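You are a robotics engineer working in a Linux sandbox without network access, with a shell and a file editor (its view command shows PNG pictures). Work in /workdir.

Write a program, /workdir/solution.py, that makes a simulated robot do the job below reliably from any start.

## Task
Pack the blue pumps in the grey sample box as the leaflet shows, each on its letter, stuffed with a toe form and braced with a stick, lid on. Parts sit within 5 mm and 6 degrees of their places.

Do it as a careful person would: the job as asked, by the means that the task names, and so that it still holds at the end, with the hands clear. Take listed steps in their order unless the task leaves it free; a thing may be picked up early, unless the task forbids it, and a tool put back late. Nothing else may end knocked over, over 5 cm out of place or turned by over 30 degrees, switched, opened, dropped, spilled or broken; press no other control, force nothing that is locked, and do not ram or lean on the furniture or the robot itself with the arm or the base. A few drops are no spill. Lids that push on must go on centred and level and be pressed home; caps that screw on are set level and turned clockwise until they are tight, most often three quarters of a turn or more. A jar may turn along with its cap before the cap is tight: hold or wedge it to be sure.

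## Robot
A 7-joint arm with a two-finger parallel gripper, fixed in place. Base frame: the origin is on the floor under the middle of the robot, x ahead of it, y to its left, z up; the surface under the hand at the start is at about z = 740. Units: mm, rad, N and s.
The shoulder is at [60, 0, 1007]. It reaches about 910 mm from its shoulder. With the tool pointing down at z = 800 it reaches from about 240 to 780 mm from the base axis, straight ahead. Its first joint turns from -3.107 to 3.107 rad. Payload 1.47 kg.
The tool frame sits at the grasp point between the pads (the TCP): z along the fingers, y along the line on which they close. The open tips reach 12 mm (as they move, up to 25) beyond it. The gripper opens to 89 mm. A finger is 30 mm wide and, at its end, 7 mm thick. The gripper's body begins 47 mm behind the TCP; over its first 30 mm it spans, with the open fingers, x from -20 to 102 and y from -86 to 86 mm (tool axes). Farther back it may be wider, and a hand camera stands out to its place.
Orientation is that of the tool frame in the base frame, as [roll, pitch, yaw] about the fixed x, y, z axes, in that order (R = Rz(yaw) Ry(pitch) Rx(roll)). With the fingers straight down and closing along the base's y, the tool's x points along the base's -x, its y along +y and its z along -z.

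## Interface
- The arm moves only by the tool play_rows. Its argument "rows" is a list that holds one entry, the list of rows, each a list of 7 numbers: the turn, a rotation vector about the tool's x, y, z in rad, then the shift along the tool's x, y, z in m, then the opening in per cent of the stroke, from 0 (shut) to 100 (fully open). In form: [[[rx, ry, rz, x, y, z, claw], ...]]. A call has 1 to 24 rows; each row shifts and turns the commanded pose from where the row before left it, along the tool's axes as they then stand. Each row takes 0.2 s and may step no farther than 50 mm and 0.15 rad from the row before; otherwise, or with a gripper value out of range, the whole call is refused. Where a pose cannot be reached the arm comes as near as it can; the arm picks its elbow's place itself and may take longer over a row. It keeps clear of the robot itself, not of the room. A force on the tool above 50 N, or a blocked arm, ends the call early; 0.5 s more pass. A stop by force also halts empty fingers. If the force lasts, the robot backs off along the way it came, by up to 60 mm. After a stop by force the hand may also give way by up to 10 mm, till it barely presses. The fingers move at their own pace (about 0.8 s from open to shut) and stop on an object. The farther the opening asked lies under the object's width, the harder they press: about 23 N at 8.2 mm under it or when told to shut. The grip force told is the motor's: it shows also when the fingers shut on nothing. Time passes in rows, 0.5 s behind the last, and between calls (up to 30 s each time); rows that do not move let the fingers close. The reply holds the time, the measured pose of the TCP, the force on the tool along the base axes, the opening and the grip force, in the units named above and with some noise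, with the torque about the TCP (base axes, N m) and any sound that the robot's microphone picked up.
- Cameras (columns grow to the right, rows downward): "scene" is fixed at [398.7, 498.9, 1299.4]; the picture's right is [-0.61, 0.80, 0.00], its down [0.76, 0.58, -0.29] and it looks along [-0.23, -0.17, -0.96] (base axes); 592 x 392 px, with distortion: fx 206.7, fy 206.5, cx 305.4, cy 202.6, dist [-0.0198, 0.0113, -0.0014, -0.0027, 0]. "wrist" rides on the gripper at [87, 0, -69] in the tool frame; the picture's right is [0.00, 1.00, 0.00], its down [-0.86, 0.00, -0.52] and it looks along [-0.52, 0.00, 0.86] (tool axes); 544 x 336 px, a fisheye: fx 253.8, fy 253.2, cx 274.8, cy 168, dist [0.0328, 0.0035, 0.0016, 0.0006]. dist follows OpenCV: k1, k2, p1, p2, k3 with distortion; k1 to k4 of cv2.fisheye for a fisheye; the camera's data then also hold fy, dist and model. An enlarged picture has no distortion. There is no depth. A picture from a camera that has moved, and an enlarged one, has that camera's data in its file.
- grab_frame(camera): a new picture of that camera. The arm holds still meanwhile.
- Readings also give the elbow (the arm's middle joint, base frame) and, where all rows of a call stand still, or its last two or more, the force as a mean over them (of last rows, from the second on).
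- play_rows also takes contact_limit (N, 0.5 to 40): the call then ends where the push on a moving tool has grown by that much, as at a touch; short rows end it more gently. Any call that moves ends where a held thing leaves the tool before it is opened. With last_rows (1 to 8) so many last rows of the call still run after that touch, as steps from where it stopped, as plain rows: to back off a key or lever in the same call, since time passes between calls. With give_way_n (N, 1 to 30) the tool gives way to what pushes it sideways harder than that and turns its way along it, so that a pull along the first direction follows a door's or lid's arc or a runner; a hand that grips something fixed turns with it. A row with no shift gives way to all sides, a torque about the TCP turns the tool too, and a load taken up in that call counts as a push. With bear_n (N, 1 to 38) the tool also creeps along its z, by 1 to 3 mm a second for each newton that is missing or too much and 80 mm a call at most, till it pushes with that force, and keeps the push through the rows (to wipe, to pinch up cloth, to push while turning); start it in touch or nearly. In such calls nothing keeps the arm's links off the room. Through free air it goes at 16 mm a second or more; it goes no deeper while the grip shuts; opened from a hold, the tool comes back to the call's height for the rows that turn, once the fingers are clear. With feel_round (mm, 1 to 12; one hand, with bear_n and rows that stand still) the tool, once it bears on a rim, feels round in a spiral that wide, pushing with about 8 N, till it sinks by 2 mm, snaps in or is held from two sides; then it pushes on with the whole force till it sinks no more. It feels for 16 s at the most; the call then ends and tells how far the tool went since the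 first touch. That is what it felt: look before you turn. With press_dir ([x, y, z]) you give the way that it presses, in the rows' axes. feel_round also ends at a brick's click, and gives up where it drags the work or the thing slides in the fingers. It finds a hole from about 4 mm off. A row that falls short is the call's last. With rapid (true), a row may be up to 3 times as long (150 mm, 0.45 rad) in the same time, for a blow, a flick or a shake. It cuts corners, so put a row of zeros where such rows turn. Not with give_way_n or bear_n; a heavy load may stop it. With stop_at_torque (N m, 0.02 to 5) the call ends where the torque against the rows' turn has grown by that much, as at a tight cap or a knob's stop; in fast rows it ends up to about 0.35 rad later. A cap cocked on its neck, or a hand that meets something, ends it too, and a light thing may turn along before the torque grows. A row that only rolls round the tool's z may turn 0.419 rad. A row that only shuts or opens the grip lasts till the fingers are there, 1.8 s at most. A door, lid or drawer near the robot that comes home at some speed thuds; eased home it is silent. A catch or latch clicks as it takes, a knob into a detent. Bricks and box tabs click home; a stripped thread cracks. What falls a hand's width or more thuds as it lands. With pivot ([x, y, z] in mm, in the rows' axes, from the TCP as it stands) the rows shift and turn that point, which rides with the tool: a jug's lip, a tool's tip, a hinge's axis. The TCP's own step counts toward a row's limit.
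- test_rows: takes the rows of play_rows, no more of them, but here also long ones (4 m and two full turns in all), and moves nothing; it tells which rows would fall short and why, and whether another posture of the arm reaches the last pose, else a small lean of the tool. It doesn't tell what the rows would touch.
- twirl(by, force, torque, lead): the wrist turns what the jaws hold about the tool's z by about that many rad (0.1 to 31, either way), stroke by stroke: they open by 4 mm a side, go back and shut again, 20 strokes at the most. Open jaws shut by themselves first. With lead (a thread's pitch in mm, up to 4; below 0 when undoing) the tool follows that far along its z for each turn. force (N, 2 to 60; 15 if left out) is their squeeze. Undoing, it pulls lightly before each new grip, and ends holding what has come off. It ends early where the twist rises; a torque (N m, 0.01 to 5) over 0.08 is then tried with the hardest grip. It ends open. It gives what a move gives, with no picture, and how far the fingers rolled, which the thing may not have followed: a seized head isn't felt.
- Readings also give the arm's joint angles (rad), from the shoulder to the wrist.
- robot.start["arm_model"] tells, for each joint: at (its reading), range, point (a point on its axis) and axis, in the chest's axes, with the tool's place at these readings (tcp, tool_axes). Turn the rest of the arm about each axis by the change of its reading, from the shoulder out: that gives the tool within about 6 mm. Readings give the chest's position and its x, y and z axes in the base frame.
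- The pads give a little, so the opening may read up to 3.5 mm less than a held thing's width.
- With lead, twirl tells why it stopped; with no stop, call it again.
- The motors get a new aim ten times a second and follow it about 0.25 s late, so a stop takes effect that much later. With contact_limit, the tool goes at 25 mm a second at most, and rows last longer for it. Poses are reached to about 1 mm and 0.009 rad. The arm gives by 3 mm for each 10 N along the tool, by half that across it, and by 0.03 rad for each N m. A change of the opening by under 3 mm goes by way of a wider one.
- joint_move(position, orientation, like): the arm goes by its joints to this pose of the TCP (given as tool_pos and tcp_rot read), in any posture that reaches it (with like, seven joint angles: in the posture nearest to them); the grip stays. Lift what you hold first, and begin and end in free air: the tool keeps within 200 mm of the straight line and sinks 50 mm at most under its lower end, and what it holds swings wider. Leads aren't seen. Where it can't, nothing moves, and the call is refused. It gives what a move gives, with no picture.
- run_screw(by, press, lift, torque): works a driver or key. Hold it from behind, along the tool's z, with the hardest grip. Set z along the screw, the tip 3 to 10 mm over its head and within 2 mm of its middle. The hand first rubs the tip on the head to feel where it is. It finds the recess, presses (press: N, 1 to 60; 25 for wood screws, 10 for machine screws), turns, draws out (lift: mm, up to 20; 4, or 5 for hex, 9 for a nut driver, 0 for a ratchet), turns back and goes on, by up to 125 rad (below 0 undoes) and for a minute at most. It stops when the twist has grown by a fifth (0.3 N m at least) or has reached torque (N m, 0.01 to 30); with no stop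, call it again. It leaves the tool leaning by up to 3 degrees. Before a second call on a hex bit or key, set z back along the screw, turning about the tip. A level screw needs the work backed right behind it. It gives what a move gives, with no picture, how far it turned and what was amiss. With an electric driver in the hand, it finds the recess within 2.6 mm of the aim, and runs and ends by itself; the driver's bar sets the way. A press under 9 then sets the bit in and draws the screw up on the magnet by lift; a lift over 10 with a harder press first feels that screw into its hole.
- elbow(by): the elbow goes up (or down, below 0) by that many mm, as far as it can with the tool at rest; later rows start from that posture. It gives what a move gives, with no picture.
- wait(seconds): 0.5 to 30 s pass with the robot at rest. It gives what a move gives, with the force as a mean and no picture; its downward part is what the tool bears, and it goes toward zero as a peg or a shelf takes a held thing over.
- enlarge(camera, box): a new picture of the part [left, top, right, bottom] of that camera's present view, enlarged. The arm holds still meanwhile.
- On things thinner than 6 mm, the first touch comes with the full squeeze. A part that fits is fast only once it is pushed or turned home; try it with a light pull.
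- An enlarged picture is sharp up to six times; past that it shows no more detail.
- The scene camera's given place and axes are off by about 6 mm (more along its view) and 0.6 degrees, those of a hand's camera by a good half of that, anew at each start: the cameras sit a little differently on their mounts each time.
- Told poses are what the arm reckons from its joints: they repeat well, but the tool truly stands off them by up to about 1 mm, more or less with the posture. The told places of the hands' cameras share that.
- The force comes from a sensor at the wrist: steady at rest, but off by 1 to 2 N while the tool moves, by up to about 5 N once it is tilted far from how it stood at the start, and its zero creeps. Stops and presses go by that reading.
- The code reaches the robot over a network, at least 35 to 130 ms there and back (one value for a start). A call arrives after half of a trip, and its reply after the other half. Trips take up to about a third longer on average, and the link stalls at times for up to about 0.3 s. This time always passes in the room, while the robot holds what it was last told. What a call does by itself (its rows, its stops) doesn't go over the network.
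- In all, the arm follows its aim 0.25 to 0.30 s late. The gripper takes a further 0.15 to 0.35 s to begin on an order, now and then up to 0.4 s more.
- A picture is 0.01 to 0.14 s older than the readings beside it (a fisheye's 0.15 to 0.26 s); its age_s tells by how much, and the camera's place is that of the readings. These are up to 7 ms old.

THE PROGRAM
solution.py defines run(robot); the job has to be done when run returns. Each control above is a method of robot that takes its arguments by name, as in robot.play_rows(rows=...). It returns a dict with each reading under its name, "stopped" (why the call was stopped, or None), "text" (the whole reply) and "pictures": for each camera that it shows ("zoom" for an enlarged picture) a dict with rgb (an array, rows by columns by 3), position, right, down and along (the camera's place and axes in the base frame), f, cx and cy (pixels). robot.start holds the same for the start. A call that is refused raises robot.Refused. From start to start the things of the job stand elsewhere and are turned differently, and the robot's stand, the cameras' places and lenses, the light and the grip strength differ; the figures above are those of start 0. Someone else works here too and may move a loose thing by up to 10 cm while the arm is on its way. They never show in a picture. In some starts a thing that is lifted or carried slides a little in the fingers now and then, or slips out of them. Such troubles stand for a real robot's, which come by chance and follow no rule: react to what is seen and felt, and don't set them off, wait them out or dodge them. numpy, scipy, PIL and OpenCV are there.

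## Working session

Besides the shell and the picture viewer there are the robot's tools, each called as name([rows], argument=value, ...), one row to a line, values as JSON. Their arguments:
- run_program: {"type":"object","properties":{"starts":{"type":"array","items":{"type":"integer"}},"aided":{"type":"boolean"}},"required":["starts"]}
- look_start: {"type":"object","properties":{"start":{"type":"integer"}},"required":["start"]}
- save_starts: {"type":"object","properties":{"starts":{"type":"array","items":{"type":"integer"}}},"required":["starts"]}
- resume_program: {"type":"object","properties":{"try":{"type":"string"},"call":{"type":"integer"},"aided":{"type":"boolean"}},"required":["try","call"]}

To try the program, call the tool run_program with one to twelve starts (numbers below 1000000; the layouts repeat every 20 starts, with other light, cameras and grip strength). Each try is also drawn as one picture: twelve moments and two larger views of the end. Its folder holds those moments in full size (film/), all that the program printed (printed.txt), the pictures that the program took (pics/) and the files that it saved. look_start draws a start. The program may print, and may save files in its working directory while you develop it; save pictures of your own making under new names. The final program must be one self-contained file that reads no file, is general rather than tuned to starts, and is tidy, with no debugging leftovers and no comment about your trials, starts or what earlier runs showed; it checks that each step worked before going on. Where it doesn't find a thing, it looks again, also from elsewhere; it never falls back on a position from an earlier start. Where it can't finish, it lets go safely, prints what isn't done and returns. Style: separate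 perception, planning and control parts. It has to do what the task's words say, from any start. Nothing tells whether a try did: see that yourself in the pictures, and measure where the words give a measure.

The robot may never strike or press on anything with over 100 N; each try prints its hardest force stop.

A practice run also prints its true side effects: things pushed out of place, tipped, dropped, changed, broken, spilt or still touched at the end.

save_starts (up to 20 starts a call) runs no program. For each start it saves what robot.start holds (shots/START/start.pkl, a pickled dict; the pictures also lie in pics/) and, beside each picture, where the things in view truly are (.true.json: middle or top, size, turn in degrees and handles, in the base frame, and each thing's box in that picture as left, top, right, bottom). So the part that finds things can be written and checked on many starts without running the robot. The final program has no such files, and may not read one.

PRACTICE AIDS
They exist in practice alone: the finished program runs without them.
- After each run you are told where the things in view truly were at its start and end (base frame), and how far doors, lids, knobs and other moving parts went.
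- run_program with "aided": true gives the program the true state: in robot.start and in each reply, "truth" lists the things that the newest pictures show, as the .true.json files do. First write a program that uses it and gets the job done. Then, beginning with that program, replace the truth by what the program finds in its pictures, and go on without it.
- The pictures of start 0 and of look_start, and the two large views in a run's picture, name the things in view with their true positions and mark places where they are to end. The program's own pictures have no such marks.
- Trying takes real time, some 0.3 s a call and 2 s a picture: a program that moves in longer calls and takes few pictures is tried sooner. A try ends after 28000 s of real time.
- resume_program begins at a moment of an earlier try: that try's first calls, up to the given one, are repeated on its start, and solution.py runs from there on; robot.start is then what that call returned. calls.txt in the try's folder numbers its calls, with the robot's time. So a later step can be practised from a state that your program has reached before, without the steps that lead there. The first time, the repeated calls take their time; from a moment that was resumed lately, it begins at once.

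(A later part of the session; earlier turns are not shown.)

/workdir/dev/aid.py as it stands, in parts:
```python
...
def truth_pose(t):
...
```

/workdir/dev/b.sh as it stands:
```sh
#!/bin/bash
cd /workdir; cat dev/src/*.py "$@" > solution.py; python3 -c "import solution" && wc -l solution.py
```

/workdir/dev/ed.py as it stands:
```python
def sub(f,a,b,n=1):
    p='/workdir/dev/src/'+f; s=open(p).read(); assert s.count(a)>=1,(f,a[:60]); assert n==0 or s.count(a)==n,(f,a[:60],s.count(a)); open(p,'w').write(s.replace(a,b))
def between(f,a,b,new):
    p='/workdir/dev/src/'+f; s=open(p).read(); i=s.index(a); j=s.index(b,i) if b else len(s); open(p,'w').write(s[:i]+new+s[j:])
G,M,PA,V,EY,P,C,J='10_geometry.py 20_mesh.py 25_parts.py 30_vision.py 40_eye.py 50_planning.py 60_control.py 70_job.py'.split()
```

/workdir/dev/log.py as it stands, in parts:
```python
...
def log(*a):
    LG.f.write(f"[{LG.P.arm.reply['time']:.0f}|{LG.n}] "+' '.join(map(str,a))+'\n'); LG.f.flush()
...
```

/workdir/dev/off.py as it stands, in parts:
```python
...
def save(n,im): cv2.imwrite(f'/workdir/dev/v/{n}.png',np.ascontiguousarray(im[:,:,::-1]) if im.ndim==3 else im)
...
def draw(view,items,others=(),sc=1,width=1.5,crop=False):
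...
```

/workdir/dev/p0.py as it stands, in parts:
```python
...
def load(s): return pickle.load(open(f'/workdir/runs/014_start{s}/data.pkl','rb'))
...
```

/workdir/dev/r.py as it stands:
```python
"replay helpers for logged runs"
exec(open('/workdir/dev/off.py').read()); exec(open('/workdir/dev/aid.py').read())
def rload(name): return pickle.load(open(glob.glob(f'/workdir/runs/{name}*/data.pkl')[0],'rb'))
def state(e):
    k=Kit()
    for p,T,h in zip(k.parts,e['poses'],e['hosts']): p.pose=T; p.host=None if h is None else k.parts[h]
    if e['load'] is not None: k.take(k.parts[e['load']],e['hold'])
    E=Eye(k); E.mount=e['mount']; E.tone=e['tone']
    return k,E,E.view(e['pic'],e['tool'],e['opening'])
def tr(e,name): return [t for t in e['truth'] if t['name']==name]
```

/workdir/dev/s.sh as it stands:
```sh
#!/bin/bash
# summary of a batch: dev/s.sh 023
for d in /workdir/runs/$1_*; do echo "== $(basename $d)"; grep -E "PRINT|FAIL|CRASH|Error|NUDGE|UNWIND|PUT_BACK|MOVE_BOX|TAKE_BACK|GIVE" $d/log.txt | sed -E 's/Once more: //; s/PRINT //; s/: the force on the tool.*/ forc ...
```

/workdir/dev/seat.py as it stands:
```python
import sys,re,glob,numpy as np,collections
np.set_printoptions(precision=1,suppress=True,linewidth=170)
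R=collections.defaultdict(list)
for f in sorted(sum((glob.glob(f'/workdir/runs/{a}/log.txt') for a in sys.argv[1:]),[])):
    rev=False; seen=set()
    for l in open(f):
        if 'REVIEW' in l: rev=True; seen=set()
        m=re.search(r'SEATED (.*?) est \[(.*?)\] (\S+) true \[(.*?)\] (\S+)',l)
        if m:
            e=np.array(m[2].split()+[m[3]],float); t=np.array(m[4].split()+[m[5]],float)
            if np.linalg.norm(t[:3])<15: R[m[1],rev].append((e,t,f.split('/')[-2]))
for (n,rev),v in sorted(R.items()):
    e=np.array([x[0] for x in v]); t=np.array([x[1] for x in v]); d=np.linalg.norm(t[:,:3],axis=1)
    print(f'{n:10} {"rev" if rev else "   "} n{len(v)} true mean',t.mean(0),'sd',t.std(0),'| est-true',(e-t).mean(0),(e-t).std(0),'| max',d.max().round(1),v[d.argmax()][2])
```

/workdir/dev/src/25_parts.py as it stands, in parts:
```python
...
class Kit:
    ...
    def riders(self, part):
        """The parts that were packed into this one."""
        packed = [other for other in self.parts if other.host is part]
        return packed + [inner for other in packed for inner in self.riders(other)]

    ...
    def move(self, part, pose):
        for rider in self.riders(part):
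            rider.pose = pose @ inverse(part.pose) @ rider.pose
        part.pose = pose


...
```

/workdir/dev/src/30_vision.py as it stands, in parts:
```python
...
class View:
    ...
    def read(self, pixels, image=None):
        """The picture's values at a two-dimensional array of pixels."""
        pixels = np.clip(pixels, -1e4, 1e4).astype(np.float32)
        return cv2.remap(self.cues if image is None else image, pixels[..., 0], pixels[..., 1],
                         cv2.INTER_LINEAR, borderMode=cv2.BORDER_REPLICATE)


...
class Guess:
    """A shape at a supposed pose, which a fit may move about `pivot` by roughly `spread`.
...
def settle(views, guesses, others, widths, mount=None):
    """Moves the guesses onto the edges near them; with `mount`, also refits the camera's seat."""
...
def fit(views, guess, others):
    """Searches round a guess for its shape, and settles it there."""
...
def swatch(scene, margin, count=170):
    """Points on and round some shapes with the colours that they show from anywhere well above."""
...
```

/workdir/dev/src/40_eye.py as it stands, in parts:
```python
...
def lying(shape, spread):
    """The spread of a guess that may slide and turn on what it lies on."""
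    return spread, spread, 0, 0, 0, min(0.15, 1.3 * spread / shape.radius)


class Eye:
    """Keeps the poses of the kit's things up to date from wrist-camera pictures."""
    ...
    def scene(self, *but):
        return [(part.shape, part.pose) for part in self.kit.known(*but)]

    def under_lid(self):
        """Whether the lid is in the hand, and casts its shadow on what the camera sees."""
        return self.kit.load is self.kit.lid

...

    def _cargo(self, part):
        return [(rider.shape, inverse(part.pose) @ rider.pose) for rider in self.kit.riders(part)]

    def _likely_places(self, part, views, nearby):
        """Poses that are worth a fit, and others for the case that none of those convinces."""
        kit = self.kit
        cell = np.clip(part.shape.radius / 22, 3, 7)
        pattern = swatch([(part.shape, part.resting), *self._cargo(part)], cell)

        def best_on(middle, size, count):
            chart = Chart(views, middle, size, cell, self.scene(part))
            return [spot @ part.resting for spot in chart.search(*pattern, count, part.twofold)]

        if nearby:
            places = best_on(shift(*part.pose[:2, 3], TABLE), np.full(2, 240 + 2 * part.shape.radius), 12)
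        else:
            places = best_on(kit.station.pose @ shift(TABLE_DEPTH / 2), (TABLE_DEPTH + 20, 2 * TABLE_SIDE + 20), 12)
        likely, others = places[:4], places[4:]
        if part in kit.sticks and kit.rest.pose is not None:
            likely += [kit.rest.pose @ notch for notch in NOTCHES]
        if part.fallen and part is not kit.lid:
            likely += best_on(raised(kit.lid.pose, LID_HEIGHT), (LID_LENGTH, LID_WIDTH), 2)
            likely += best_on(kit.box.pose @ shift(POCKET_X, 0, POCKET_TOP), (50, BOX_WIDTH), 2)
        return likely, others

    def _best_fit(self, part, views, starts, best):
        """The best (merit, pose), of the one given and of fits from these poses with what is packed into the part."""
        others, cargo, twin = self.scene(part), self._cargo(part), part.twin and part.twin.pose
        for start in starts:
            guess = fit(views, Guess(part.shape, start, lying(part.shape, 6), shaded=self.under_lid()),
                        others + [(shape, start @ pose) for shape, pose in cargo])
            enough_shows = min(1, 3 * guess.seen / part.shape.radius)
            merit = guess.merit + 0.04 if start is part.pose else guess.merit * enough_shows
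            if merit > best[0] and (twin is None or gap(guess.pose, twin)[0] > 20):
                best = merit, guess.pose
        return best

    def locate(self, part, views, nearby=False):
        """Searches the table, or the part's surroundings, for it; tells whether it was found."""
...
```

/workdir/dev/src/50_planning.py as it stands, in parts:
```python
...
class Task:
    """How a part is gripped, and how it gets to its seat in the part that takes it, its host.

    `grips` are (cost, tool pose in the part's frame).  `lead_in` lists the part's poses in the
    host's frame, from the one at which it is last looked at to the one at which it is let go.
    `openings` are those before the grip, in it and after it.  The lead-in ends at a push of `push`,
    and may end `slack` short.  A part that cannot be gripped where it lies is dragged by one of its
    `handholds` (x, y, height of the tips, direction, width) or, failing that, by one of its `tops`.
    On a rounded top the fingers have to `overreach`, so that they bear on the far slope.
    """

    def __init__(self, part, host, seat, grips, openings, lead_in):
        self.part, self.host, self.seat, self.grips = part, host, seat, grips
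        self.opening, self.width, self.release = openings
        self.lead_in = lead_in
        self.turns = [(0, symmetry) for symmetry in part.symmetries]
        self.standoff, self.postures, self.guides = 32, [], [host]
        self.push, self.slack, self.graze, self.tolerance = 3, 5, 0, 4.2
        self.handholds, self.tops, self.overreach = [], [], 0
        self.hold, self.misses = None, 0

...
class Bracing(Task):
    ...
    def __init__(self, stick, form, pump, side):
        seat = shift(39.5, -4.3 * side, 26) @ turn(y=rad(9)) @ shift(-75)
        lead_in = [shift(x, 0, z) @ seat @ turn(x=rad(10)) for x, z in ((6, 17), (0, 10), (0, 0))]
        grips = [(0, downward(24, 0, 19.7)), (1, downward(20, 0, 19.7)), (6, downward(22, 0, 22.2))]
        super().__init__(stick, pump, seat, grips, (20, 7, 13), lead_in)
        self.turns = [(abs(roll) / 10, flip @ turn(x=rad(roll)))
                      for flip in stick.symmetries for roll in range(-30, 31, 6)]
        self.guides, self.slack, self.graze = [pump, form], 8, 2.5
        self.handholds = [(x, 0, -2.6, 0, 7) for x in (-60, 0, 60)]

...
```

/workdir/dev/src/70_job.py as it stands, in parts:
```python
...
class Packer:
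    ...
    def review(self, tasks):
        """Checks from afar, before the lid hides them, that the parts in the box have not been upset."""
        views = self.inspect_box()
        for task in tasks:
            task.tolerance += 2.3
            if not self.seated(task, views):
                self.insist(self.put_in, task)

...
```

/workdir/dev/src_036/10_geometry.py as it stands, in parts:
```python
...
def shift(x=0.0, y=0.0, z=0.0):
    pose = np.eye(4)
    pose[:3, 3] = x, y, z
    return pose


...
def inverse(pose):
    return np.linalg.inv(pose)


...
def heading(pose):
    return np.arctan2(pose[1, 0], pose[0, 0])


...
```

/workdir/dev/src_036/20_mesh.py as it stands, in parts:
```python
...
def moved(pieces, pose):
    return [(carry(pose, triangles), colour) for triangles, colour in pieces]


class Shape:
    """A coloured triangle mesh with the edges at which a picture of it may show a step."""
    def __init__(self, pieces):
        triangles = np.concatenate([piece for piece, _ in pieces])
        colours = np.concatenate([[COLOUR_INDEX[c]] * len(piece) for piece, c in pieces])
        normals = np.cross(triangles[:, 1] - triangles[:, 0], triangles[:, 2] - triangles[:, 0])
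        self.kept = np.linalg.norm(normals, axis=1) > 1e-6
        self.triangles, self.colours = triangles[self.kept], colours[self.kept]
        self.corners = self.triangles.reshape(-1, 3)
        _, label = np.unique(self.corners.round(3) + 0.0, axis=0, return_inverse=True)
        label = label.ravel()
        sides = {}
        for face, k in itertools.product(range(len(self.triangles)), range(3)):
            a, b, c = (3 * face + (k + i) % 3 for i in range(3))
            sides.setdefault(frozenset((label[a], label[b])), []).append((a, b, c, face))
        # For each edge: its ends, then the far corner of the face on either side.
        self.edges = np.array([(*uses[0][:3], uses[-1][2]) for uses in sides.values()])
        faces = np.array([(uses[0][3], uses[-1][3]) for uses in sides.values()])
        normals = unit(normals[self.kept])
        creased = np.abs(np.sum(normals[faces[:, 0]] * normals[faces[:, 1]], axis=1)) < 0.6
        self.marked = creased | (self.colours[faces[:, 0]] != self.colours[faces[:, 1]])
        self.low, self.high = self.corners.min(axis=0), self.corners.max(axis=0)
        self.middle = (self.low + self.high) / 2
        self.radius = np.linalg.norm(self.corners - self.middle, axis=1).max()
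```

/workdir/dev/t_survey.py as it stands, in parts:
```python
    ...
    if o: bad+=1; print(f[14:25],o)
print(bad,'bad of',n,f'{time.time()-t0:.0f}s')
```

```bash
cd /workdir && dev/s.sh 051 130 14; python3 dev/seat.py '051*' | grep rev | cut -c1-200 | sed -E 's/\| est.*\|/|/'
```

```text
== 051_start131
[117|55] stopped in row 2: the held thing left the tool
[735|337] NUDGE_LID 
== 051_start136
[200|94] #25 still toe form FAIL m0.02 n154 c0.17 (-85.5,14.0,0.5,9.6|t0/0) fit(-86.3,15.9,0.5,5.9|t0/0)
[200|94] the toe form is not under the hand.
[206|98] the toe form is not where it was.
[640|295] NUDGE_LID 
== 051_start137
[151|72] stopped in row 8: the held thing left the tool
[454|212] #53 still carton FAIL m0.00 n113 c0.04 (66.6,-6.8,0.0,-1.1|t0/0) fit(66.6,-7.5,0.0,-3.3|t0/0)
[454|212] the carton is not under the hand.
[470|217] the carton is not where it was.
[721|333] the lid does not go in.
[748|349] NUDGE_LID 
[769|358] NUDGE_LID 
== 051_start138
[208|102] #26 refit toe form FAIL m0.38 n99 c0.58 (-0.2,-0.4,1.0,-0.4|t0/0) dh [0. 0. 0.] [0. 0. 0.]
[654|304] NUDGE_LID 
== 051_start139
[90|38] the divider does not go in.
[279|133] stopped in row 17: the held thing left the tool
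[343|166] #42 refit toe form FAIL m0.31 n27 c0.04 (3.3,-1.7,114.0,0.7|t0/0) dh [0. 0. 0.] [0. 0. 0.]
[345|167] stopped in row 1: the held thing left the tool
[414|202] UNWIND [ 120 -8 -115 127 -2 57 105] -> [-29 4 -5 110 1 66 57]
[776|367] NUDGE_LID 
== 051_start140
[214|106] the box is not where it was.
[221|112] #29 track left pump FAIL m0.21 n201 c0.67 (-11.9,0.4,-0.6,0.3|t0/0) 
[227|114] #30 track left pump FAIL m0.19 n162 c0.56 (-11.9,0.4,-0.6,0.3|t0/0) 
[234|117] the toe form does not go in.
[245|124] #32 track left pump FAIL m0.20 n199 c0.66 (-12.1,-0.2,-0.6,0.3|t0/0) 
[250|126] #33 track left pump FAIL m0.19 n159 c0.57 (-12.1,-0.2,-0.6,0.3|t0/0) 
[259|129] the toe form does not go in.
[269|136] #35 track left pump FAIL m0.26 n201 c0.71 (-10.2,-0.9,-0.6,0.3|t0/0) 
[320|160] the box is not where it was.
[395|191] #48 track left pump FAIL m0.31 n201 c0.62 (9.6,-0.7,-0.6,0.0|t0/0) 
[395|191] #48 track toe form FAIL m0.24 n54 c0.47 (10.6,-0.9,0.2,0.3|t1/0) 
[610|283] #69 still sachet FAIL m0.01 n116 c0.02 (-79.1,6.1,0.0,-2.2|t0/0) fit(-82.9,-3.7,0.0,-10.8|t0/0)
[610|283] the sachet is not under the hand.
[616|287] the sachet is not where it was.
== 051_start141
[108|50] stopped in row 11: the held thing left the tool
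[120|58] the left pump is not where it was.
[675|314] NUDGE_LID 
== 051_start142
[62|29] stopped in row 8: the held thing left the tool
[518|231] UNWIND [-122 -69 145 49 -28 78 98] -> [ 25 4 2 110 0 66 75]
[738|334] NUDGE_LID 
== 051_start143
[668|306] NUDGE_LID 
== 051_start144
[273|135] the toe form does not go in.
[413|196] MOVE_BOX 
[690|331] NUDGE_LID 
== 051_start145
[62|28] the divider does not sit well in the fingers.
[139|68] stopped in row 1: the held thing left the tool
[257|130] stopped in row 6: the held thing left the tool
[478|230] MOVE_BOX 
[595|286] stopped in row 6: the held thing left the tool
[782|382] NUDGE_LID 
== 051_start146
[662|296] NUDGE_LID 
carton     rev n12 true mean [-0.2  0.5  1.   0.2] sd [0.5 0.5 0.  0.6] | max 1.7 051_start136
divider    rev n12 true mean [-0.9  0.6  0.  -0.1] sd [0.8 0.3 0.  0.3] | max 2.2 051_start141
left pump  rev n12 true mean [-0.   1.4  0.5  0.2] sd [1.1 0.5 0.  0.6] | max 3.2 051_start140
right pump rev n12 true mean [ 0.4 -0.   0.5  0.2] sd [0.9 0.4 0.  0.4] | max 1.9 051_start144
sachet     rev n12 true mean [ 0.4 -0.4  1.  -0.2] sd [0.7 0.8 0.  0.7] | max 2.4 051_start136
stick      rev n24 true mean [ 0.4 -0.1  0.   0.8] sd [1.4 0.9 0.6 2. ] | max 6.0 051_start140
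toe form   rev n24 true mean [ 1.   0.4 -0.5  0.8] sd [0.9 0.6 0.  1.2] | max 3.1 051_start136
```

```bash
cd /workdir && sed -n '/FETCH left pump/,/FETCH carton/p' runs/051_start140/log.txt | cut -c1-150 | head -120; sed -n '/REVIEW/,/FETCH lid/p' runs/051_start140/log.txt | cut -c1-150
```

```text
[94|44] FETCH left pump
[100|48]   q [-20   6  40 128  -5  48  63] r 457
[100|49]   #12 locat left pump OK m0.69 n211 c0.65 (0.1,0.2,-0.5,0.4|t0/0) 
[104|51]   #13 still left pump OK m0.68 n199 c0.63 (0.1,0.2,-0.5,0.4|t0/0) fit(0.3,-0.4,-0.5,0.3|t0/0)
[108|53]   shut 6.0
[114|55] DELIVER left pump
[114|56]   #14 refit left pump OK m0.70 n149 c0.63 (-0.5,-1.9,-1.8,-0.1|t2/3) dh [0.2 2.5 1.5] [-1.9  0.4 -0.8]
[126|60]   q [ 20  18  46 108 -15  58 112] r 536
[126|61]   #15 locat box OK m0.55 n131 c0.68 (-0.1,0.3,0.0,-0.3|t0/0) 
[126|61]   #15 refit left pump OK m0.68 n160 c0.66 (-1.2,-0.6,-1.3,-0.0|t0/1) dh [-0.4  0.7  0.6] [-0.6  0.  -0.2]
[126|61]   #15 track box OK m0.56 n129 c0.68 (0.1,0.2,0.0,-0.2|t0/0) 
[132|63]   #16 refit left pump OK m0.57 n156 c0.62 (-0.3,-0.4,-1.9,-0.5|t0/1) dh [ 0.  -0.2 -0.1] [-0.1 -0.   0. ]
[132|63]   #16 track box OK m0.65 n84 c0.68 (0.3,-0.1,0.0,-0.2|t0/0) 
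[140|68]   #17 track left pump OK m0.57 n207 c0.68 (0.3,0.1,-0.6,0.3|t0/0) 
[140|68] SEATED left pump est [ 0.2  0.6 -0.1] 0.5 true [0.4 0.5 0.5] 0.0
[140|68] FETCH right pump
[147|72]   #18 locat right pump OK m0.67 n224 c0.66 (-0.7,-0.3,-0.5,0.3|t0/0) 
[150|74]   #19 still right pump OK m0.70 n209 c0.64 (-0.7,-0.3,-0.5,0.3|t0/0) fit(-0.1,-0.6,-0.5,0.0|t0/0)
[154|76]   shut 6.0
[160|78] DELIVER right pump
[160|79]   #20 refit right pump OK m0.70 n172 c0.63 (-0.1,-2.9,-0.1,-0.6|t3/2) dh [-0.5  3.9  2.3] [-3.5 -0.  -1.2]
[171|83]   #21 locat box OK m0.49 n157 c0.73 (-0.4,0.0,0.0,-0.4|t0/0) 
[171|83]   #21 refit right pump OK m0.64 n176 c0.55 (-0.7,1.0,-0.6,-0.8|t2/1) dh [ 0.6 -1.4  0.5] [1.5 0.  0.6]
[171|83]   #21 track box OK m0.49 n154 c0.74 (-0.8,0.1,0.0,-0.5|t0/0) 
[177|85]   #22 refit right pump OK m0.46 n172 c0.54 (-0.8,-0.0,-0.9,-0.8|t0/1) dh [-0.5  0.2  0. ] [-0.2 -0.2 -0.1]
[177|85]   #22 track box OK m0.38 n76 c0.68 (-0.2,1.0,0.0,-0.4|t0/0) 
[186|90]   #23 track right pump OK m0.47 n223 c0.53 (0.6,0.1,-0.6,0.4|t0/0) 
[186|90] SEATED right pump est [ 0.4  0.9 -0.1] 0.8 true [ 0.3 -0.3  0.5] 0.0
[186|90] FETCH toe form
[191|94]   #24 locat toe form OK m0.65 n132 c0.93 (-1.7,-0.2,0.5,0.1|t0/0) 
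[195|96]   #25 still toe form OK m0.59 n136 c0.83 (-1.7,-0.2,0.5,0.1|t0/0) fit(-1.7,-0.5,0.5,-0.1|t0/0)
[199|98]   shut 18.0
[205|100] DELIVER toe form
[205|101]   #26 refit toe form OK m0.35 n87 c0.64 (-1.3,0.2,0.4,0.6|t0/0) dh [-0.1  0.2 -0.2] [-0.1 -0.2 -0.5]
[214|105]   q [ 16  15  35 115  10  47 -89] r 540
[214|106]   #27 locat box OK m0.47 n154 c0.39 (-10.3,0.4,0.0,-0.1|t0/0) 
[214|106] PRINT Once more: the box is not where it was.
[214|106] DELIVER toe form
[214|107]   #28 refit toe form OK m0.47 n90 c0.62 (-3.7,1.6,1.2,0.4|t8/8) dh [ 0.3 -0.2 -0.3] [0.1 0.6 0.6]
[221|111]   q [ 17  15  36 115   8  47 -87] r 541
[221|112]   #29 locat box OK m0.49 n169 c0.38 (-11.9,0.2,0.0,-0.2|t0/0) 
[221|112]   #29 refit toe form OK m0.43 n92 c0.61 (-3.4,1.2,1.0,0.6|t7/7) dh [-0.  -0.1  0.4] [ 0.4 -0.  -0.2]
[221|112]   #29 track left pump FAIL m0.21 n201 c0.67 (-11.9,0.4,-0.6,0.3|t0/0) 
[227|114]   #30 refit toe form OK m0.50 n90 c0.56 (-3.2,1.8,0.7,0.1|t8/8) dh [-0.3  0.3 -0.1] [-0.5 -0.4  0.4]
[227|114]   #30 track left pump FAIL m0.19 n162 c0.56 (-11.9,0.4,-0.6,0.3|t0/0) 
[232|116]   STOP row 5: the force on the tool changed by as much F [-0.3 -0.2  0.8] w 18.0
[234|117] PRINT Once more: the toe form does not go in.
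[238|118] DELIVER toe form
[238|119]   #31 refit toe form OK m0.43 n90 c0.72 (-3.7,0.9,1.2,0.6|t8/8) dh [ 0.2 -0.1  0.2] [-0.2  0.3 -0.1]
[245|123]   q [ 16  15  37 114   8  47 -88] r 541
[245|124]   #32 locat box OK m0.52 n168 c0.41 (-12.8,0.3,0.0,-0.2|t0/0) 
[245|124]   #32 refit toe form OK m0.44 n90 c0.73 (-2.9,1.4,1.1,0.9|t8/8) dh [ 0.   0.  -0.2] [ 0.3  0.1 -0.2]
[245|124]   #32 track left pump FAIL m0.20 n199 c0.66 (-12.1,-0.2,-0.6,0.3|t0/0) 
[250|126]   #33 refit toe form OK m0.51 n93 c0.52 (-3.2,1.5,0.7,-0.1|t8/8) dh [-0.3  0.  -0. ] [-0.1 -0.5  0.2]
[250|126]   #33 track left pump FAIL m0.19 n159 c0.57 (-12.1,-0.2,-0.6,0.3|t0/0) 
[256|128]   STOP row 8: the force on the tool changed by as much F [ 0.7 -0.5  1.3] w 18.0
[259|129] PRINT Once more: the toe form does not go in.
[263|130] DELIVER toe form
[263|131]   #34 refit toe form OK m0.45 n90 c0.73 (-3.3,1.6,1.2,1.0|t8/8) dh [ 0.2 -0.2 -0.4] [ 0.3  0.4 -0.3]
[269|135]   q [ 15  15  38 115   8  46 -87] r 542
[269|136]   #35 locat box OK m0.52 n165 c0.42 (-13.1,0.4,0.0,-0.3|t0/0) 
[269|136]   #35 refit toe form OK m0.43 n93 c0.70 (-3.9,1.2,1.3,0.3|t8/8) dh [-0.   0.4  0.3] [-0.2 -0.  -0.1]
[269|136]   #35 track left pump FAIL m0.26 n201 c0.71 (-10.2,-0.9,-0.6,0.3|t0/0) 
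[275|138]   #36 refit toe form OK m0.51 n91 c0.44 (-3.3,0.6,1.0,-0.0|t7/7) dh [-0.2 -0.2  0. ] [ 0.2 -0.3  0.3]
[275|138]   #36 track left pump OK m0.39 n170 c0.64 (-2.2,-0.5,-0.6,0.1|t0/0) 
[283|141]   SLIDE toe form [ 0.8 -0.3  3.2] at [279. -12.  23.] tilt 0
[288|144]   #37 track toe form OK m0.63 n100 c0.65 (-1.2,-0.5,0.2,0.4|t1/0) 
[288|144] SEATED toe form est [2.4 1.3 0.6] 0.3 true [ 1.4  1.4 -0.5] 0.0
[288|144] FETCH toe form
[294|148]   #38 locat toe form OK m0.59 n132 c0.94 (-1.9,-0.6,0.5,-0.3|t0/0) 
[297|150]   #39 still toe form OK m0.52 n141 c0.89 (-1.9,-0.6,0.5,-0.3|t0/0) fit(-1.7,-0.6,0.5,0.1|t0/0)
[301|152]   shut 18.0
[308|154] DELIVER toe form
[308|155]   #40 refit toe form OK m0.44 n90 c0.63 (-2.3,0.7,1.2,-0.4|t0/0) dh [ 0.3  0.  -0.3] [-0.4  0.6  0.5]
[320|160]   #41 locat box OK m0.49 n125 c0.56 (-0.5,0.1,0.0,-0.4|t0/0) 
[320|160] PRINT Once more: the box is not where it was.
[320|160] DELIVER toe form
[320|161]   #42 refit toe form OK m0.46 n89 c0.62 (-4.4,2.1,1.6,1.2|t10/10) dh [-0.1  0.4  0.4] [ 0.2 -0.2 -0.9]
[326|165]   #43 locat box OK m0.58 n131 c0.57 (-0.6,0.2,0.0,-0.4|t0/0) 
[326|165]   #43 refit toe form OK m0.45 n89 c0.67 (-4.1,2.0,1.3,1.9|t9/10) dh [ 0.1 -0.3 -0.8] [ 0.6  0.1 -0.7]
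[326|165]   #43 track right pump OK m0.46 n248 c0.62 (-0.1,-0.7,-0.6,0.3|t0/0) 
[332|167]   #44 refit toe form OK m0.57 n89 c0.49 (-4.3,2.5,1.2,0.8|t10/10) dh [-0.4  0.3  0.7] [-0.9 -0.6  1. ]
[332|167]   #44 track right pump OK m0.41 n160 c0.55 (-0.4,-0.5,-0.6,0.1|t0/0) 
[340|170]   SLIDE toe form [2.4 0.2 2.1] at [185.  96.  23.] tilt 0
[345|173]   #45 track toe form OK m0.58 n89 c0.53 (-0.6,0.4,-0.4,0.5|t1/0) 
[345|173] SEATED toe form est [1.3 0.8 0. ] 1.4 true [ 0.7  0.7 -0.5] 1.0
[345|173] FETCH stick
[362|179]   #46 locat stick OK m0.80 n99 c0.88 (-0.6,0.0,0.0,-0.5|t0/9) 
[367|181]   #47 still stick OK m0.79 n118 c0.69 (-0.6,0.0,0.0,-0.5|t0/9) fit(-1.5,0.1,0.0,-0.5|t0/9)
[371|183]   shut 6.9
[376|185] DELIVER stick
[395|191]   #48 locat box OK m0.48 n117 c0.53 (-1.4,0.1,0.0,-0.4|t0/0) 
[395|191]   #48 refit stick OK m0.80 n54 c0.56 (-0.5,-0.2,-0.9,4.5|t13/28) dh [0.2 0.5 0.7] [-0.4 -0.  -0.1]
[395|191]   #48 track left pump FAIL m0.31 n201 c0.62 (9.6,-0.7,-0.6,0.0|t0/0) 
[395|191]   #48 track toe form FAIL m0.24 n54 c0.47 (10.6,-0.9,0.2,0.3|t1/0) 
[404|194]   #49 refit stick OK m0.63 n55 c0.47 (-0.7,0.4,-1.5,4.6|t14/29) dh [-0.1 -0.1  1.3] [ 0.  -0.1  0. ]
[404|194]   #49 track left pump OK m0.39 n113 c0.65 (3.8,-0.7,-0.6,-0.4|t0/0) 
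[404|194]   #49 track toe form OK m0.34 n80 c0.19 (0.3,-1.0,0.2,-0.5|t1/0) 
[407|195]   STOP row 14: the force on the tool changed by as muc F [-0.1 -0.2  1.1] w 6.9
[409|196]   SLIDE stick [ 1.1 -0.4  5.3] at [279.  72.  42.] tilt 11
[414|199]   #50 track stick OK m0.77 n74 c0.66 (-0.6,0.1,-2.5,1.9|t9/11) 
[414|199] SEATED stick est [ 1.   2.1 -0.1] 1.3 true [5.2 1.4 2.6] -1.0
[414|199] FETCH stick
[434|205]   #51 locat stick OK m0.78 n101 c0.89 (-0.8,-0.0,0.0,-0.5|t0/9) 
[438|207]   #52 still stick OK m0.77 n118 c0.78 (-0.8,-0.0,0.0,-0.5|t0/9) fit(-1.6,-0.1,0.0,-0.4|t0/9)
[442|209]   shut 6.9
[448|211] DELIVER stick
[464|217]   #53 locat box OK m0.56 n208 c0.71 (-0.6,0.3,0.0,-0.4|t0/0) 
[464|217]   #53 refit stick OK m0.69 n50 c0.56 (-0.8,0.5,-0.7,3.1|t14/19) dh [0.3 0.1 1. ] [-0.1  0.3  0.1]
[464|217]   #53 track right pump OK m0.49 n236 c0.58 (-1.0,-0.1,-0.6,0.4|t0/0) 
[464|217]   #53 track toe form OK m0.58 n54 c0.92 (-0.7,-0.1,-0.4,0.1|t1/0) 
[472|220]   #54 refit stick OK m0.66 n45 c0.50 (-0.4,0.6,-1.8,2.6|t14/19) dh [-0.3 -0.4  0.4] [ 0.3 -0.7 -0. ]
[472|220]   #54 track right pump OK m0.50 n129 c0.72 (-1.0,-0.0,-0.6,0.3|t0/0) 
[472|220]   #54 track toe form OK m0.55 n83 c0.52 (-0.3,-0.1,-0.4,0.1|t1/0) 
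[482|225]   #55 track stick OK m0.77 n78 c0.69 (-0.5,0.6,-0.2,2.7|t10/19) 
[482|225] SEATED stick est [ 0.3 -0.5  0. ] 0.4 true [-0.  -1.4 -0.2] -2.0
[482|225] DRAG lid
[493|229]   #56 locat lid OK m0.59 n168 c0.91 (-0.8,-0.5,0.0,-0.5|t0/0) 
[496|231]   #57 still lid OK m0.56 n155 c0.96 (-0.8,-0.5,0.0,-0.5|t0/0) fit(-1.4,-1.1,0.0,-0.6|t0/0)
[500|233]   STOP row 5: the force on the tool changed by as much F [-0.3  0.   1.3] w 3.6
[657|308] REVIEW 
[672|315]   #78 locat box OK m0.50 n166 c0.55 (-0.3,0.5,0.0,-0.3|t0/0) 
[672|315]   #78 track box OK m0.50 n327 c0.55 (-0.8,0.5,0.0,-0.3|t0/0) 
[672|315]   #78 track divider OK m0.58 n437 c0.47 (-0.0,3.2,0.3,-0.2|t3/0) 
[672|315] SEATED divider est [0.4 3.3 0.3] 0.1 true [-0.3  0.7  0. ] -0.0
[672|315]   #78 track left pump OK m0.60 n445 c0.62 (-0.0,0.1,-0.3,0.1|t1/0) 
[672|315] SEATED left pump est [-2.   1.4  0.2] 0.5 true [-2.5  1.9  0.5] 0.0
[672|315]   #78 track right pump OK m0.45 n538 c0.53 (-1.0,0.1,-0.2,0.2|t1/0) 
[672|315] SEATED right pump est [-0.3  0.4  0.3] 0.6 true [ 1.7 -0.3  0.5] 0.0
[672|315]   #78 track toe form OK m0.53 n98 c0.58 (-1.1,0.2,-0.1,0.1|t1/0) 
[672|315] SEATED toe form est [ 0.4  1.4 -0. ] -0.0 true [ 1.4  1.4 -0.5] 0.0
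[672|315]   #78 track toe form OK m0.63 n95 c0.52 (-0.4,0.2,-0.6,0.4|t1/0) 
[672|315] SEATED toe form est [ 1.3  0.6 -0.5] 1.2 true [ 0.7  0.7 -0.5] 1.0
[672|315]   #78 track stick OK m0.78 n137 c0.62 (-1.3,0.5,-2.5,1.6|t8/11) 
[672|315] SEATED stick est [4.2 2.2 0.1] 0.3 true [5.2 1.4 2.6] -1.0
[672|315]   #78 track stick OK m0.71 n157 c0.62 (-0.8,0.1,-0.3,2.9|t11/18) 
[672|315] SEATED stick est [ 0.7 -0.4 -0.5] 0.6 true [ 0.7 -0.7 -0.1] -2.0
[672|315]   #78 track carton OK m0.69 n25 c0.75 (-1.4,1.4,1.0,2.2|t2/0) 
[672|315] SEATED carton est [-1.3  1.6  2. ] 2.6 true [-0.3  0.8  1. ] -0.0
[672|315]   #78 track sachet OK m0.71 n31 c0.65 (-0.2,-1.2,-2.6,-0.3|t1/0) 
[672|315] SEATED sachet est [-0.2 -3.5 -1.6] -0.0 true [-0.4 -1.4  1. ] -0.0
[672|315] FETCH lid
```

```bash
cd /workdir && export OMP_NUM_THREADS=1 OPENBLAS_NUM_THREADS=1 && cat dev/aid.py | head -40; cat > /tmp/t.py <<'E'
exec(open('/workdir/dev/r.py').read())
D=rload('051_start140')
k,E,v=state(D[27]); b=k.box; true=b.pose
ims=[]
for p in (true,true@shift(-11)):
    g=Guess(b.shape,p,lying(b.shape,1)); oth=E.scene(b)+[(s,p@q) for s,q in E._cargo(b)]
    settle([v],[g],oth,(1.4,0.9)); print((inverse(true)@g.pose)[:3,3],g.merit,g.support,g.seen,g.colour)
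    ims.append(draw(v,[(b.shape,g.pose)],oth+v.hand,sc=2)[:,200:900])
save('a',np.hstack(ims))
E
python3 /tmp/t.py
```

```text
# ---- aided helpers (dev only)
np.set_printoptions(suppress=True,linewidth=200,precision=1)
def truth_pose(t):
    n=t['name']; c=np.array(t['centre'],float); y=rad(t['yaw']); h=t['size'][2]
    if n in('sample box','sample box lid','box divider','stick rest'): return shift(c[0],c[1],c[2]-h/2)@turn(z=y)
    T=shift(c[0],c[1],c[2]-h/2)@turn(z=y+np.pi/2)
    if n=='left blue pump': return T@shift(0,5,0)
    if n=='right blue pump': return T@shift(0,-5,0)
    if n=='shoe stick': return shift(*c)@turn(z=y+np.pi/2)
    if n=='leaflet': return at_height(T,740)@shift(298.5-722.3,0,0)
    return T
def take_truth(kit,things,only_new=False):
    m={'sample box':[kit.box],'sample box lid':[kit.lid],'box divider':[kit.divider],'left blue pump':kit.pumps[:1],'right blue pump':kit.pumps[1:],'pulp toe form':kit.forms,'shoe stick':kit.sticks,'stick rest':[kit.rest],'heel tip carton':[kit.carton],'drying sachet':[kit.sachet],'leaflet':[kit.station]}
    for t in things:
        if t['name'] not in m or t['name']=='leaflet' and t['size'][0]!=420: continue
        T=truth_pose(t); ps=m[t['name']]
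        d=[gap(p.pose,T)[0] if p.pose is not None else 25 for p in ps]; p=ps[int(np.argmin(d))]
        if only_new and p.pose is not None: continue
        if t['name']=='leaflet' and p.pose is not None: continue
        p.pose=T; p.truth=t
def show(T): return f"{T[:3,3]} h{np.degrees(heading(T)):.1f} t{np.degrees(tilt(T)):.1f}"
[ 0.4 -0.7  0. ] 0.4018430594188748 0.42120898999327844 166.0 0.4287742267955433
[-10.7  -0.7   0. ] 0.48730526742822855 0.5149146310218959 141.20000000000002 0.40132921392267396
```

View /workdir/dev/v/a.png

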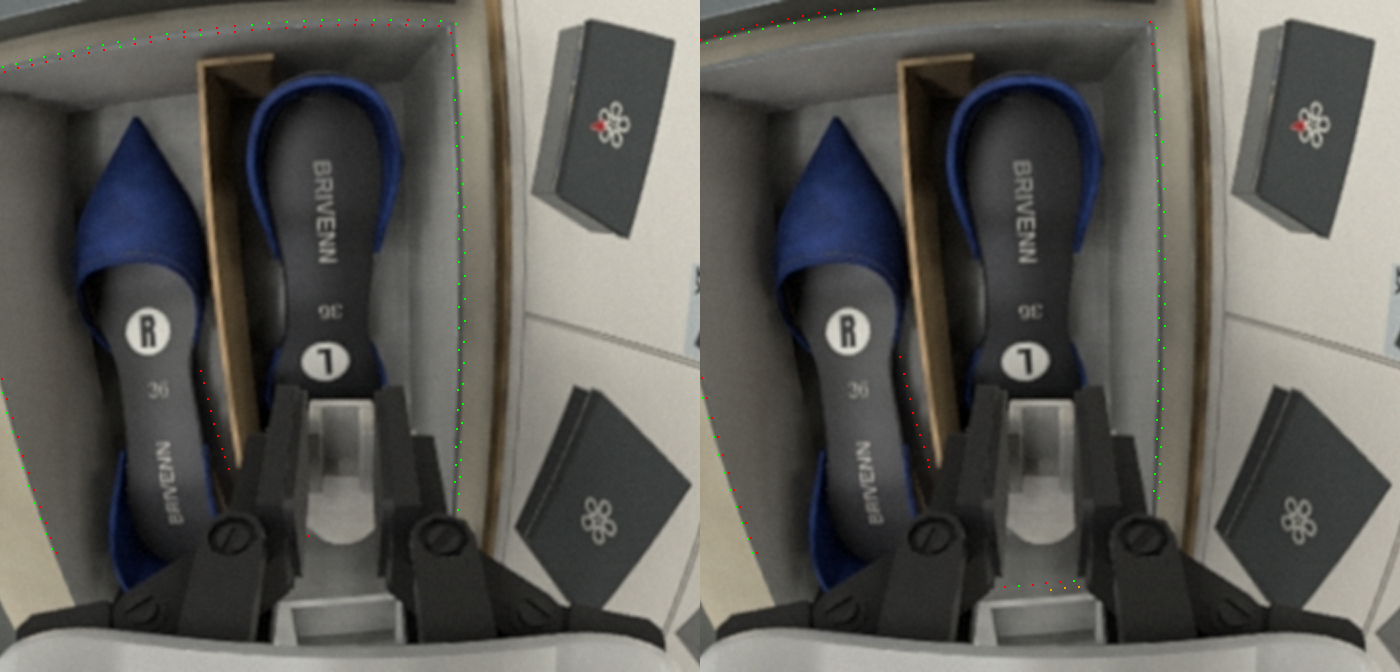

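```bash
cd /workdir && export OMP_NUM_THREADS=1 OPENBLAS_NUM_THREADS=1 && cp -r dev/src /tmp/src_old && grep -n "kept" dev/src/*.py dev/*.py | cut -c1-120; cat > /tmp/e.py <<'E'
exec(open('dev/ed.py').read())
sub(M,'''        self.kept = np.linalg.norm(normals, axis=1) > 1e-6
        self.triangles, self.colours = triangles[self.kept], colours[self.kept]''','''        kept = np.linalg.norm(normals, axis=1) > 1e-6
        self.pieces, self.triangles, self.colours = pieces, triangles[kept], colours[kept]''')
sub(M,"normals[self.kept]","normals[kept]")
between(EY,'    def _cargo(self, part):','    def _likely_places','''    def _laden(self, part):
        """The shape of a part together with what is packed into it."""
        cargo = [moved(rider.shape.pieces, inverse(part.pose) @ rider.pose) for rider in self.kit.riders(part)]
        return Shape(sum(cargo, part.shape.pieces)) if cargo else part.shape

''')
sub(EY,"pattern = swatch([(part.shape, part.resting), *self._cargo(part)], cell)","pattern = swatch([(self._laden(part), part.resting)], cell)")
sub(EY,'''        others, cargo, twin = self.scene(part), self._cargo(part), part.twin and part.twin.pose
        for start in starts:
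            guess = fit(views, Guess(part.shape, start, lying(part.shape, 6), shaded=self.under_lid()),
                        others + [(shape, start @ pose) for shape, pose in cargo])
''','''        shape, others, twin = self._laden(part), self.scene(part), part.twin and part.twin.pose
        for start in starts:
            guess = fit(views, Guess(shape, start, lying(shape, 6), shaded=self.under_lid()), others)
''')
E
python3 /tmp/e.py; cat > dev/t_box.py <<'E'
"box locating with cargo on recorded views: t_box.py SRC pattern..."
import sys
exec(open('/workdir/dev/r.py').read().replace("exec(open('/workdir/dev/off.py').read())","exec(open('/workdir/dev/off.py').read().replace('/workdir/dev/src',sys.argv[1]))")); import re,time
R=[];t0=time.time()
for d in sorted(sum((glob.glob('/workdir/runs/'+a) for a in sys.argv[2:]),[])):
    D=pickle.load(open(d+'/data.pkl','rb'))
    for n in sorted({int(m) for m in re.findall(r'#(\d+) locat box',open(d+'/log.txt').read())}):
        e=D[n]; T=tr(e,'sample box')
        k,E,v=state(e)
        if not T or not k.riders(k.box): continue
        if k.load: k.move(k.load,e['tool']@k.hold)
        true=truth_pose(T[0]); before=(inverse(true)@k.box.pose)[:2,3]
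        ms=[]; f0=Eye._best_fit
        def bf(s,*a):
            r=f0(s,*a); ms.append(r[0]); return r
        Eye._best_fit=bf; ok=E.locate(k.box,[v],nearby=True); Eye._best_fit=f0
        err=inverse(true)@k.box.pose; R.append((ok,err[0,3],err[1,3],np.degrees(heading(err)),ms[-1]))
        if not ok or np.hypot(*err[:2,3])>3: print(d[14:],n,k.load and k.load.name,ok,'before',before,'err',err[:2,3],f'm{ms[-1]:.2f}',flush=True)
R=np.array(R,float); G=R[(R[:,0]>0)&(np.hypot(R[:,1],R[:,2])<3)]; np.set_printoptions(precision=2)
print(len(R),'cases',len(G),'good; mean',G[:,1:].mean(0),'sd',G[:,1:].std(0),'merit pct',np.percentile(R[:,4],[1,5,25]),f'{time.time()-t0:.0f}s')
E
(python3 dev/t_box.py /tmp/src_old '051*' '050_start13[0235]' > /tmp/old.txt 2>&1 &  python3 dev/t_box.py /workdir/dev/src '051*' '050_start13[0235]' > /tmp/new.txt 2>&1; wait); cat /tmp/old.txt; echo; cat /tmp/new.txt
```

```text
dev/src/20_mesh.py:67:        self.kept = np.linalg.norm(normals, axis=1) > 1e-6
dev/src/20_mesh.py:68:        self.triangles, self.colours = triangles[self.kept], colours[self.kept]
dev/src/20_mesh.py:79:        normals = unit(normals[self.kept])
dev/clean_035.py:157:        self.kept = np.linalg.norm(normals, axis=1) > 1e-6
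dev/clean_035.py:158:        self.triangles, self.colours = triangles[self.kept], colours[self.kept]
dev/clean_035.py:169:        normals = unit(normals[self.kept])
dev/off.py:41:            B=build(x); cs=[np.concatenate([q for q,_ in p])[items[i][0].kept].reshape(-1,3) for i,(p,T) i
051_start137 15 left pump True before [-0.6  0.2] err [-4.2 -0.1] m0.55
051_start140 27 toe form True before [-0.2  1. ] err [-10.3   0.4] m0.47
051_start140 29 toe form True before [-10.3   0.4] err [-11.9   0.2] m0.53
051_start140 32 toe form True before [-11.9   0.2] err [-12.8   0.3] m0.56
051_start140 35 toe form True before [-12.8   0.3] err [-13.1   0.4] m0.56
154 cases 149 good; mean [ 0.02  0.18 -0.12  0.64] sd [0.65 0.54 0.3  0.06] merit pct [0.51 0.53 0.58] 91s

051_start137 15 left pump True before [-0.6  0.2] err [-3.9  0. ] m0.56
051_start140 41 toe form True before [-13.1   0.4] err [-11.8   0.4] m0.47
154 cases 152 good; mean [ 0.04  0.16 -0.13  0.62] sd [0.61 0.56 0.29 0.06] merit pct [0.45 0.51 0.58] 125s
```

```bash
cd /workdir && cat > /tmp/e.py <<'E'
exec(open('dev/ed.py').read())
sub(J,"task.tolerance += 2.3","task.tolerance += task.leeway")
sub(P,"        self.push, self.slack, self.graze, self.tolerance = 3, 5, 0, 4.2\n","        self.push, self.slack, self.graze, self.tolerance, self.leeway = 3, 5, 0, 4.2, 2.3\n")
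sub(P,"        self.guides, self.slack, self.graze = [pump, form], 8, 2.5\n","        self.guides, self.slack, self.graze, self.leeway = [pump, form], 8, 2.5, 0.3\n")
sub(P,'''    On a rounded top the fingers have to `overreach`, so that they bear on the far slope.
''','''    On a rounded top the fingers have to `overreach`, so that they bear on the far slope.
    The part may be seen `tolerance` off its seat, and by `leeway` more from afar.
''')
E
python3 /tmp/e.py; dev/b.sh dev/log.py; sed -n '/DELIVER lid/,$p' runs/051_start137/log.txt | cut -c1-150 | head -40; grep -B8 -A8 "refit toe form FAIL" runs/051_start139/log.txt | cut -c1-150
```

```text
2299 solution.py
[703|323] DELIVER lid
[703|324]   #78 refit lid OK m0.81 n124 c0.21 (-0.1,1.5,8.8,0.1|t0/3) dh [0.  0.3 1.5] [-0.3 -0.   0.2]
[715|329]   #79 refit lid OK m0.65 n128 c0.57 (-0.9,2.1,11.5,-0.6|t9/13) dh [-0.1  1.9 -0.8] [-0.6 -0.  -0.6]
[715|329]   #79 still box OK m0.39 n236 c0.28 (-0.4,0.0,0.0,-0.4|t0/0) fit(1.6,-2.8,0.0,-0.6|t0/0)
[716|331]   #80 refit lid OK m0.63 n127 c0.58 (1.1,0.8,12.1,-0.1|t10/14) dh [-0.7  1.9  2.8] [-0.7  0.   0.6]
[716|331]   #80 still box OK m0.41 n213 c0.23 (1.1,-0.1,0.0,0.6|t0/0) fit(2.2,-2.6,0.0,0.4|t0/0)
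[720|332]   SLIDE lid [0.1 4.2 0.7] at [225.  -4. 130.] tilt 12
[720|332]   STOP row 13: the force on the tool changed by as muc F [ 0.4 -0.2 -0.5] w 32.0
[721|333] PRINT Once more: the lid does not go in.
[723|334] DELIVER lid
[723|335]   #81 refit lid OK m0.65 n130 c0.59 (2.3,0.8,11.5,0.1|t10/13) dh [0.1 4.5 1.4] [-1.5  0.   0.5]
[728|339]   #82 refit lid OK m0.66 n131 c0.59 (2.7,0.7,14.5,0.1|t9/14) dh [0.  2.9 0.5] [-1.  -0.   0.2]
[728|339]   #82 still box OK m0.39 n240 c0.28 (3.1,-0.9,0.0,0.6|t0/0) fit(1.7,-3.1,0.0,-0.2|t0/0)
[730|341]   #83 refit lid OK m0.64 n129 c0.52 (5.9,-0.7,23.2,-1.0|t8/15) dh [-0.2  9.4  0.1] [-3.4 -0.   0.4]
[730|341]   #83 still box OK m0.44 n225 c0.23 (6.0,-1.0,0.0,0.6|t0/0) fit(2.1,-3.1,0.0,-0.5|t0/0)
[734|342]   SLIDE lid [-1.8 21.3  0.2] at [226.  -4. 129.] tilt 11
[737|343]   SLIDE lid [-1.7 14.6 -0.9] at [227.  -0. 124.] tilt 5
[738|344]   SLIDE lid [-1.4 -9.4  1.4] at [224.   3. 111.] tilt 11
[742|345] PRESS_LID lid
[748|349]   #84 find_ lid OK m0.88 n215 c0.92 (-2.1,2.2,-2.0,-0.4|t11/11) 
[748|349] NUDGE_LID 
[760|353]   MOVED sample box lid [ -7.   6. -15.] tilt 9
[769|358]   #85 find_ lid OK m0.88 n209 c0.88 (-0.1,2.1,-0.1,-0.4|t10/9) 
[769|358] NUDGE_LID 
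[778|362]   MOVED sample box lid [  5.   6. -14.] tilt 0
[785|367]   #86 find_ lid OK m0.91 n203 c0.90 (-0.1,-1.1,-0.8,-0.4|t0/0) 
[796|371]   STOP row 17: the force on the tool changed by as muc F [0.  0.1 0.4] w 1.5
[801|374] END cpu 78
[322|153]   q [ 118   21 -151  139   20   30  -15] r 482
[322|154]   #39 locat toe form OK m0.78 n67 c0.91 (-1.0,-0.2,0.5,-0.8|t0/0) 
[329|158]   q [ 120  -20 -147  111  -13   53  -60] r 531
[329|159]   #40 locat toe form OK m0.66 n139 c0.78 (-1.1,0.1,0.5,-0.1|t0/0) 
[333|161]   #41 still toe form OK m0.54 n152 c0.46 (-1.1,0.1,0.5,-0.1|t0/0) fit(-0.7,0.2,0.5,0.4|t0/0)
[337|163]   shut 18.0
[343|165]   SLIDE toe form [  4.7   1.7 113.5] at [ 204. -280.   15.] tilt 0
[343|165] DELIVER toe form
[343|166]   #42 refit toe form FAIL m0.31 n27 c0.04 (3.3,-1.7,114.0,0.7|t0/0) dh [0. 0. 0.] [0. 0. 0.]
[345|167]   STOP row 1: the held thing left the tool; the comman F [-0.4  0.5 -0.5] w 0.0
[345|167] PRINT Once more: stopped in row 1: the held thing left the tool; the commanded pose is now the m
[351|171]   q [ 124   20 -157  139   16   28  -11] r 483
[351|172]   #43 locat toe form OK m0.77 n66 c0.92 (-0.9,0.8,0.5,-0.0|t0/0) 
[351|172] FETCH toe form
[358|176]   q [ 122  -21 -149  109  -13   54  -59] r 535
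[358|177]   #44 locat toe form OK m0.65 n142 c0.70 (-0.9,0.6,0.5,0.2|t0/0) 
[362|179]   #45 still toe form OK m0.54 n154 c0.58 (-0.9,0.6,0.5,0.2|t0/0) fit(-0.9,0.4,0.5,0.3|t0/0)
```

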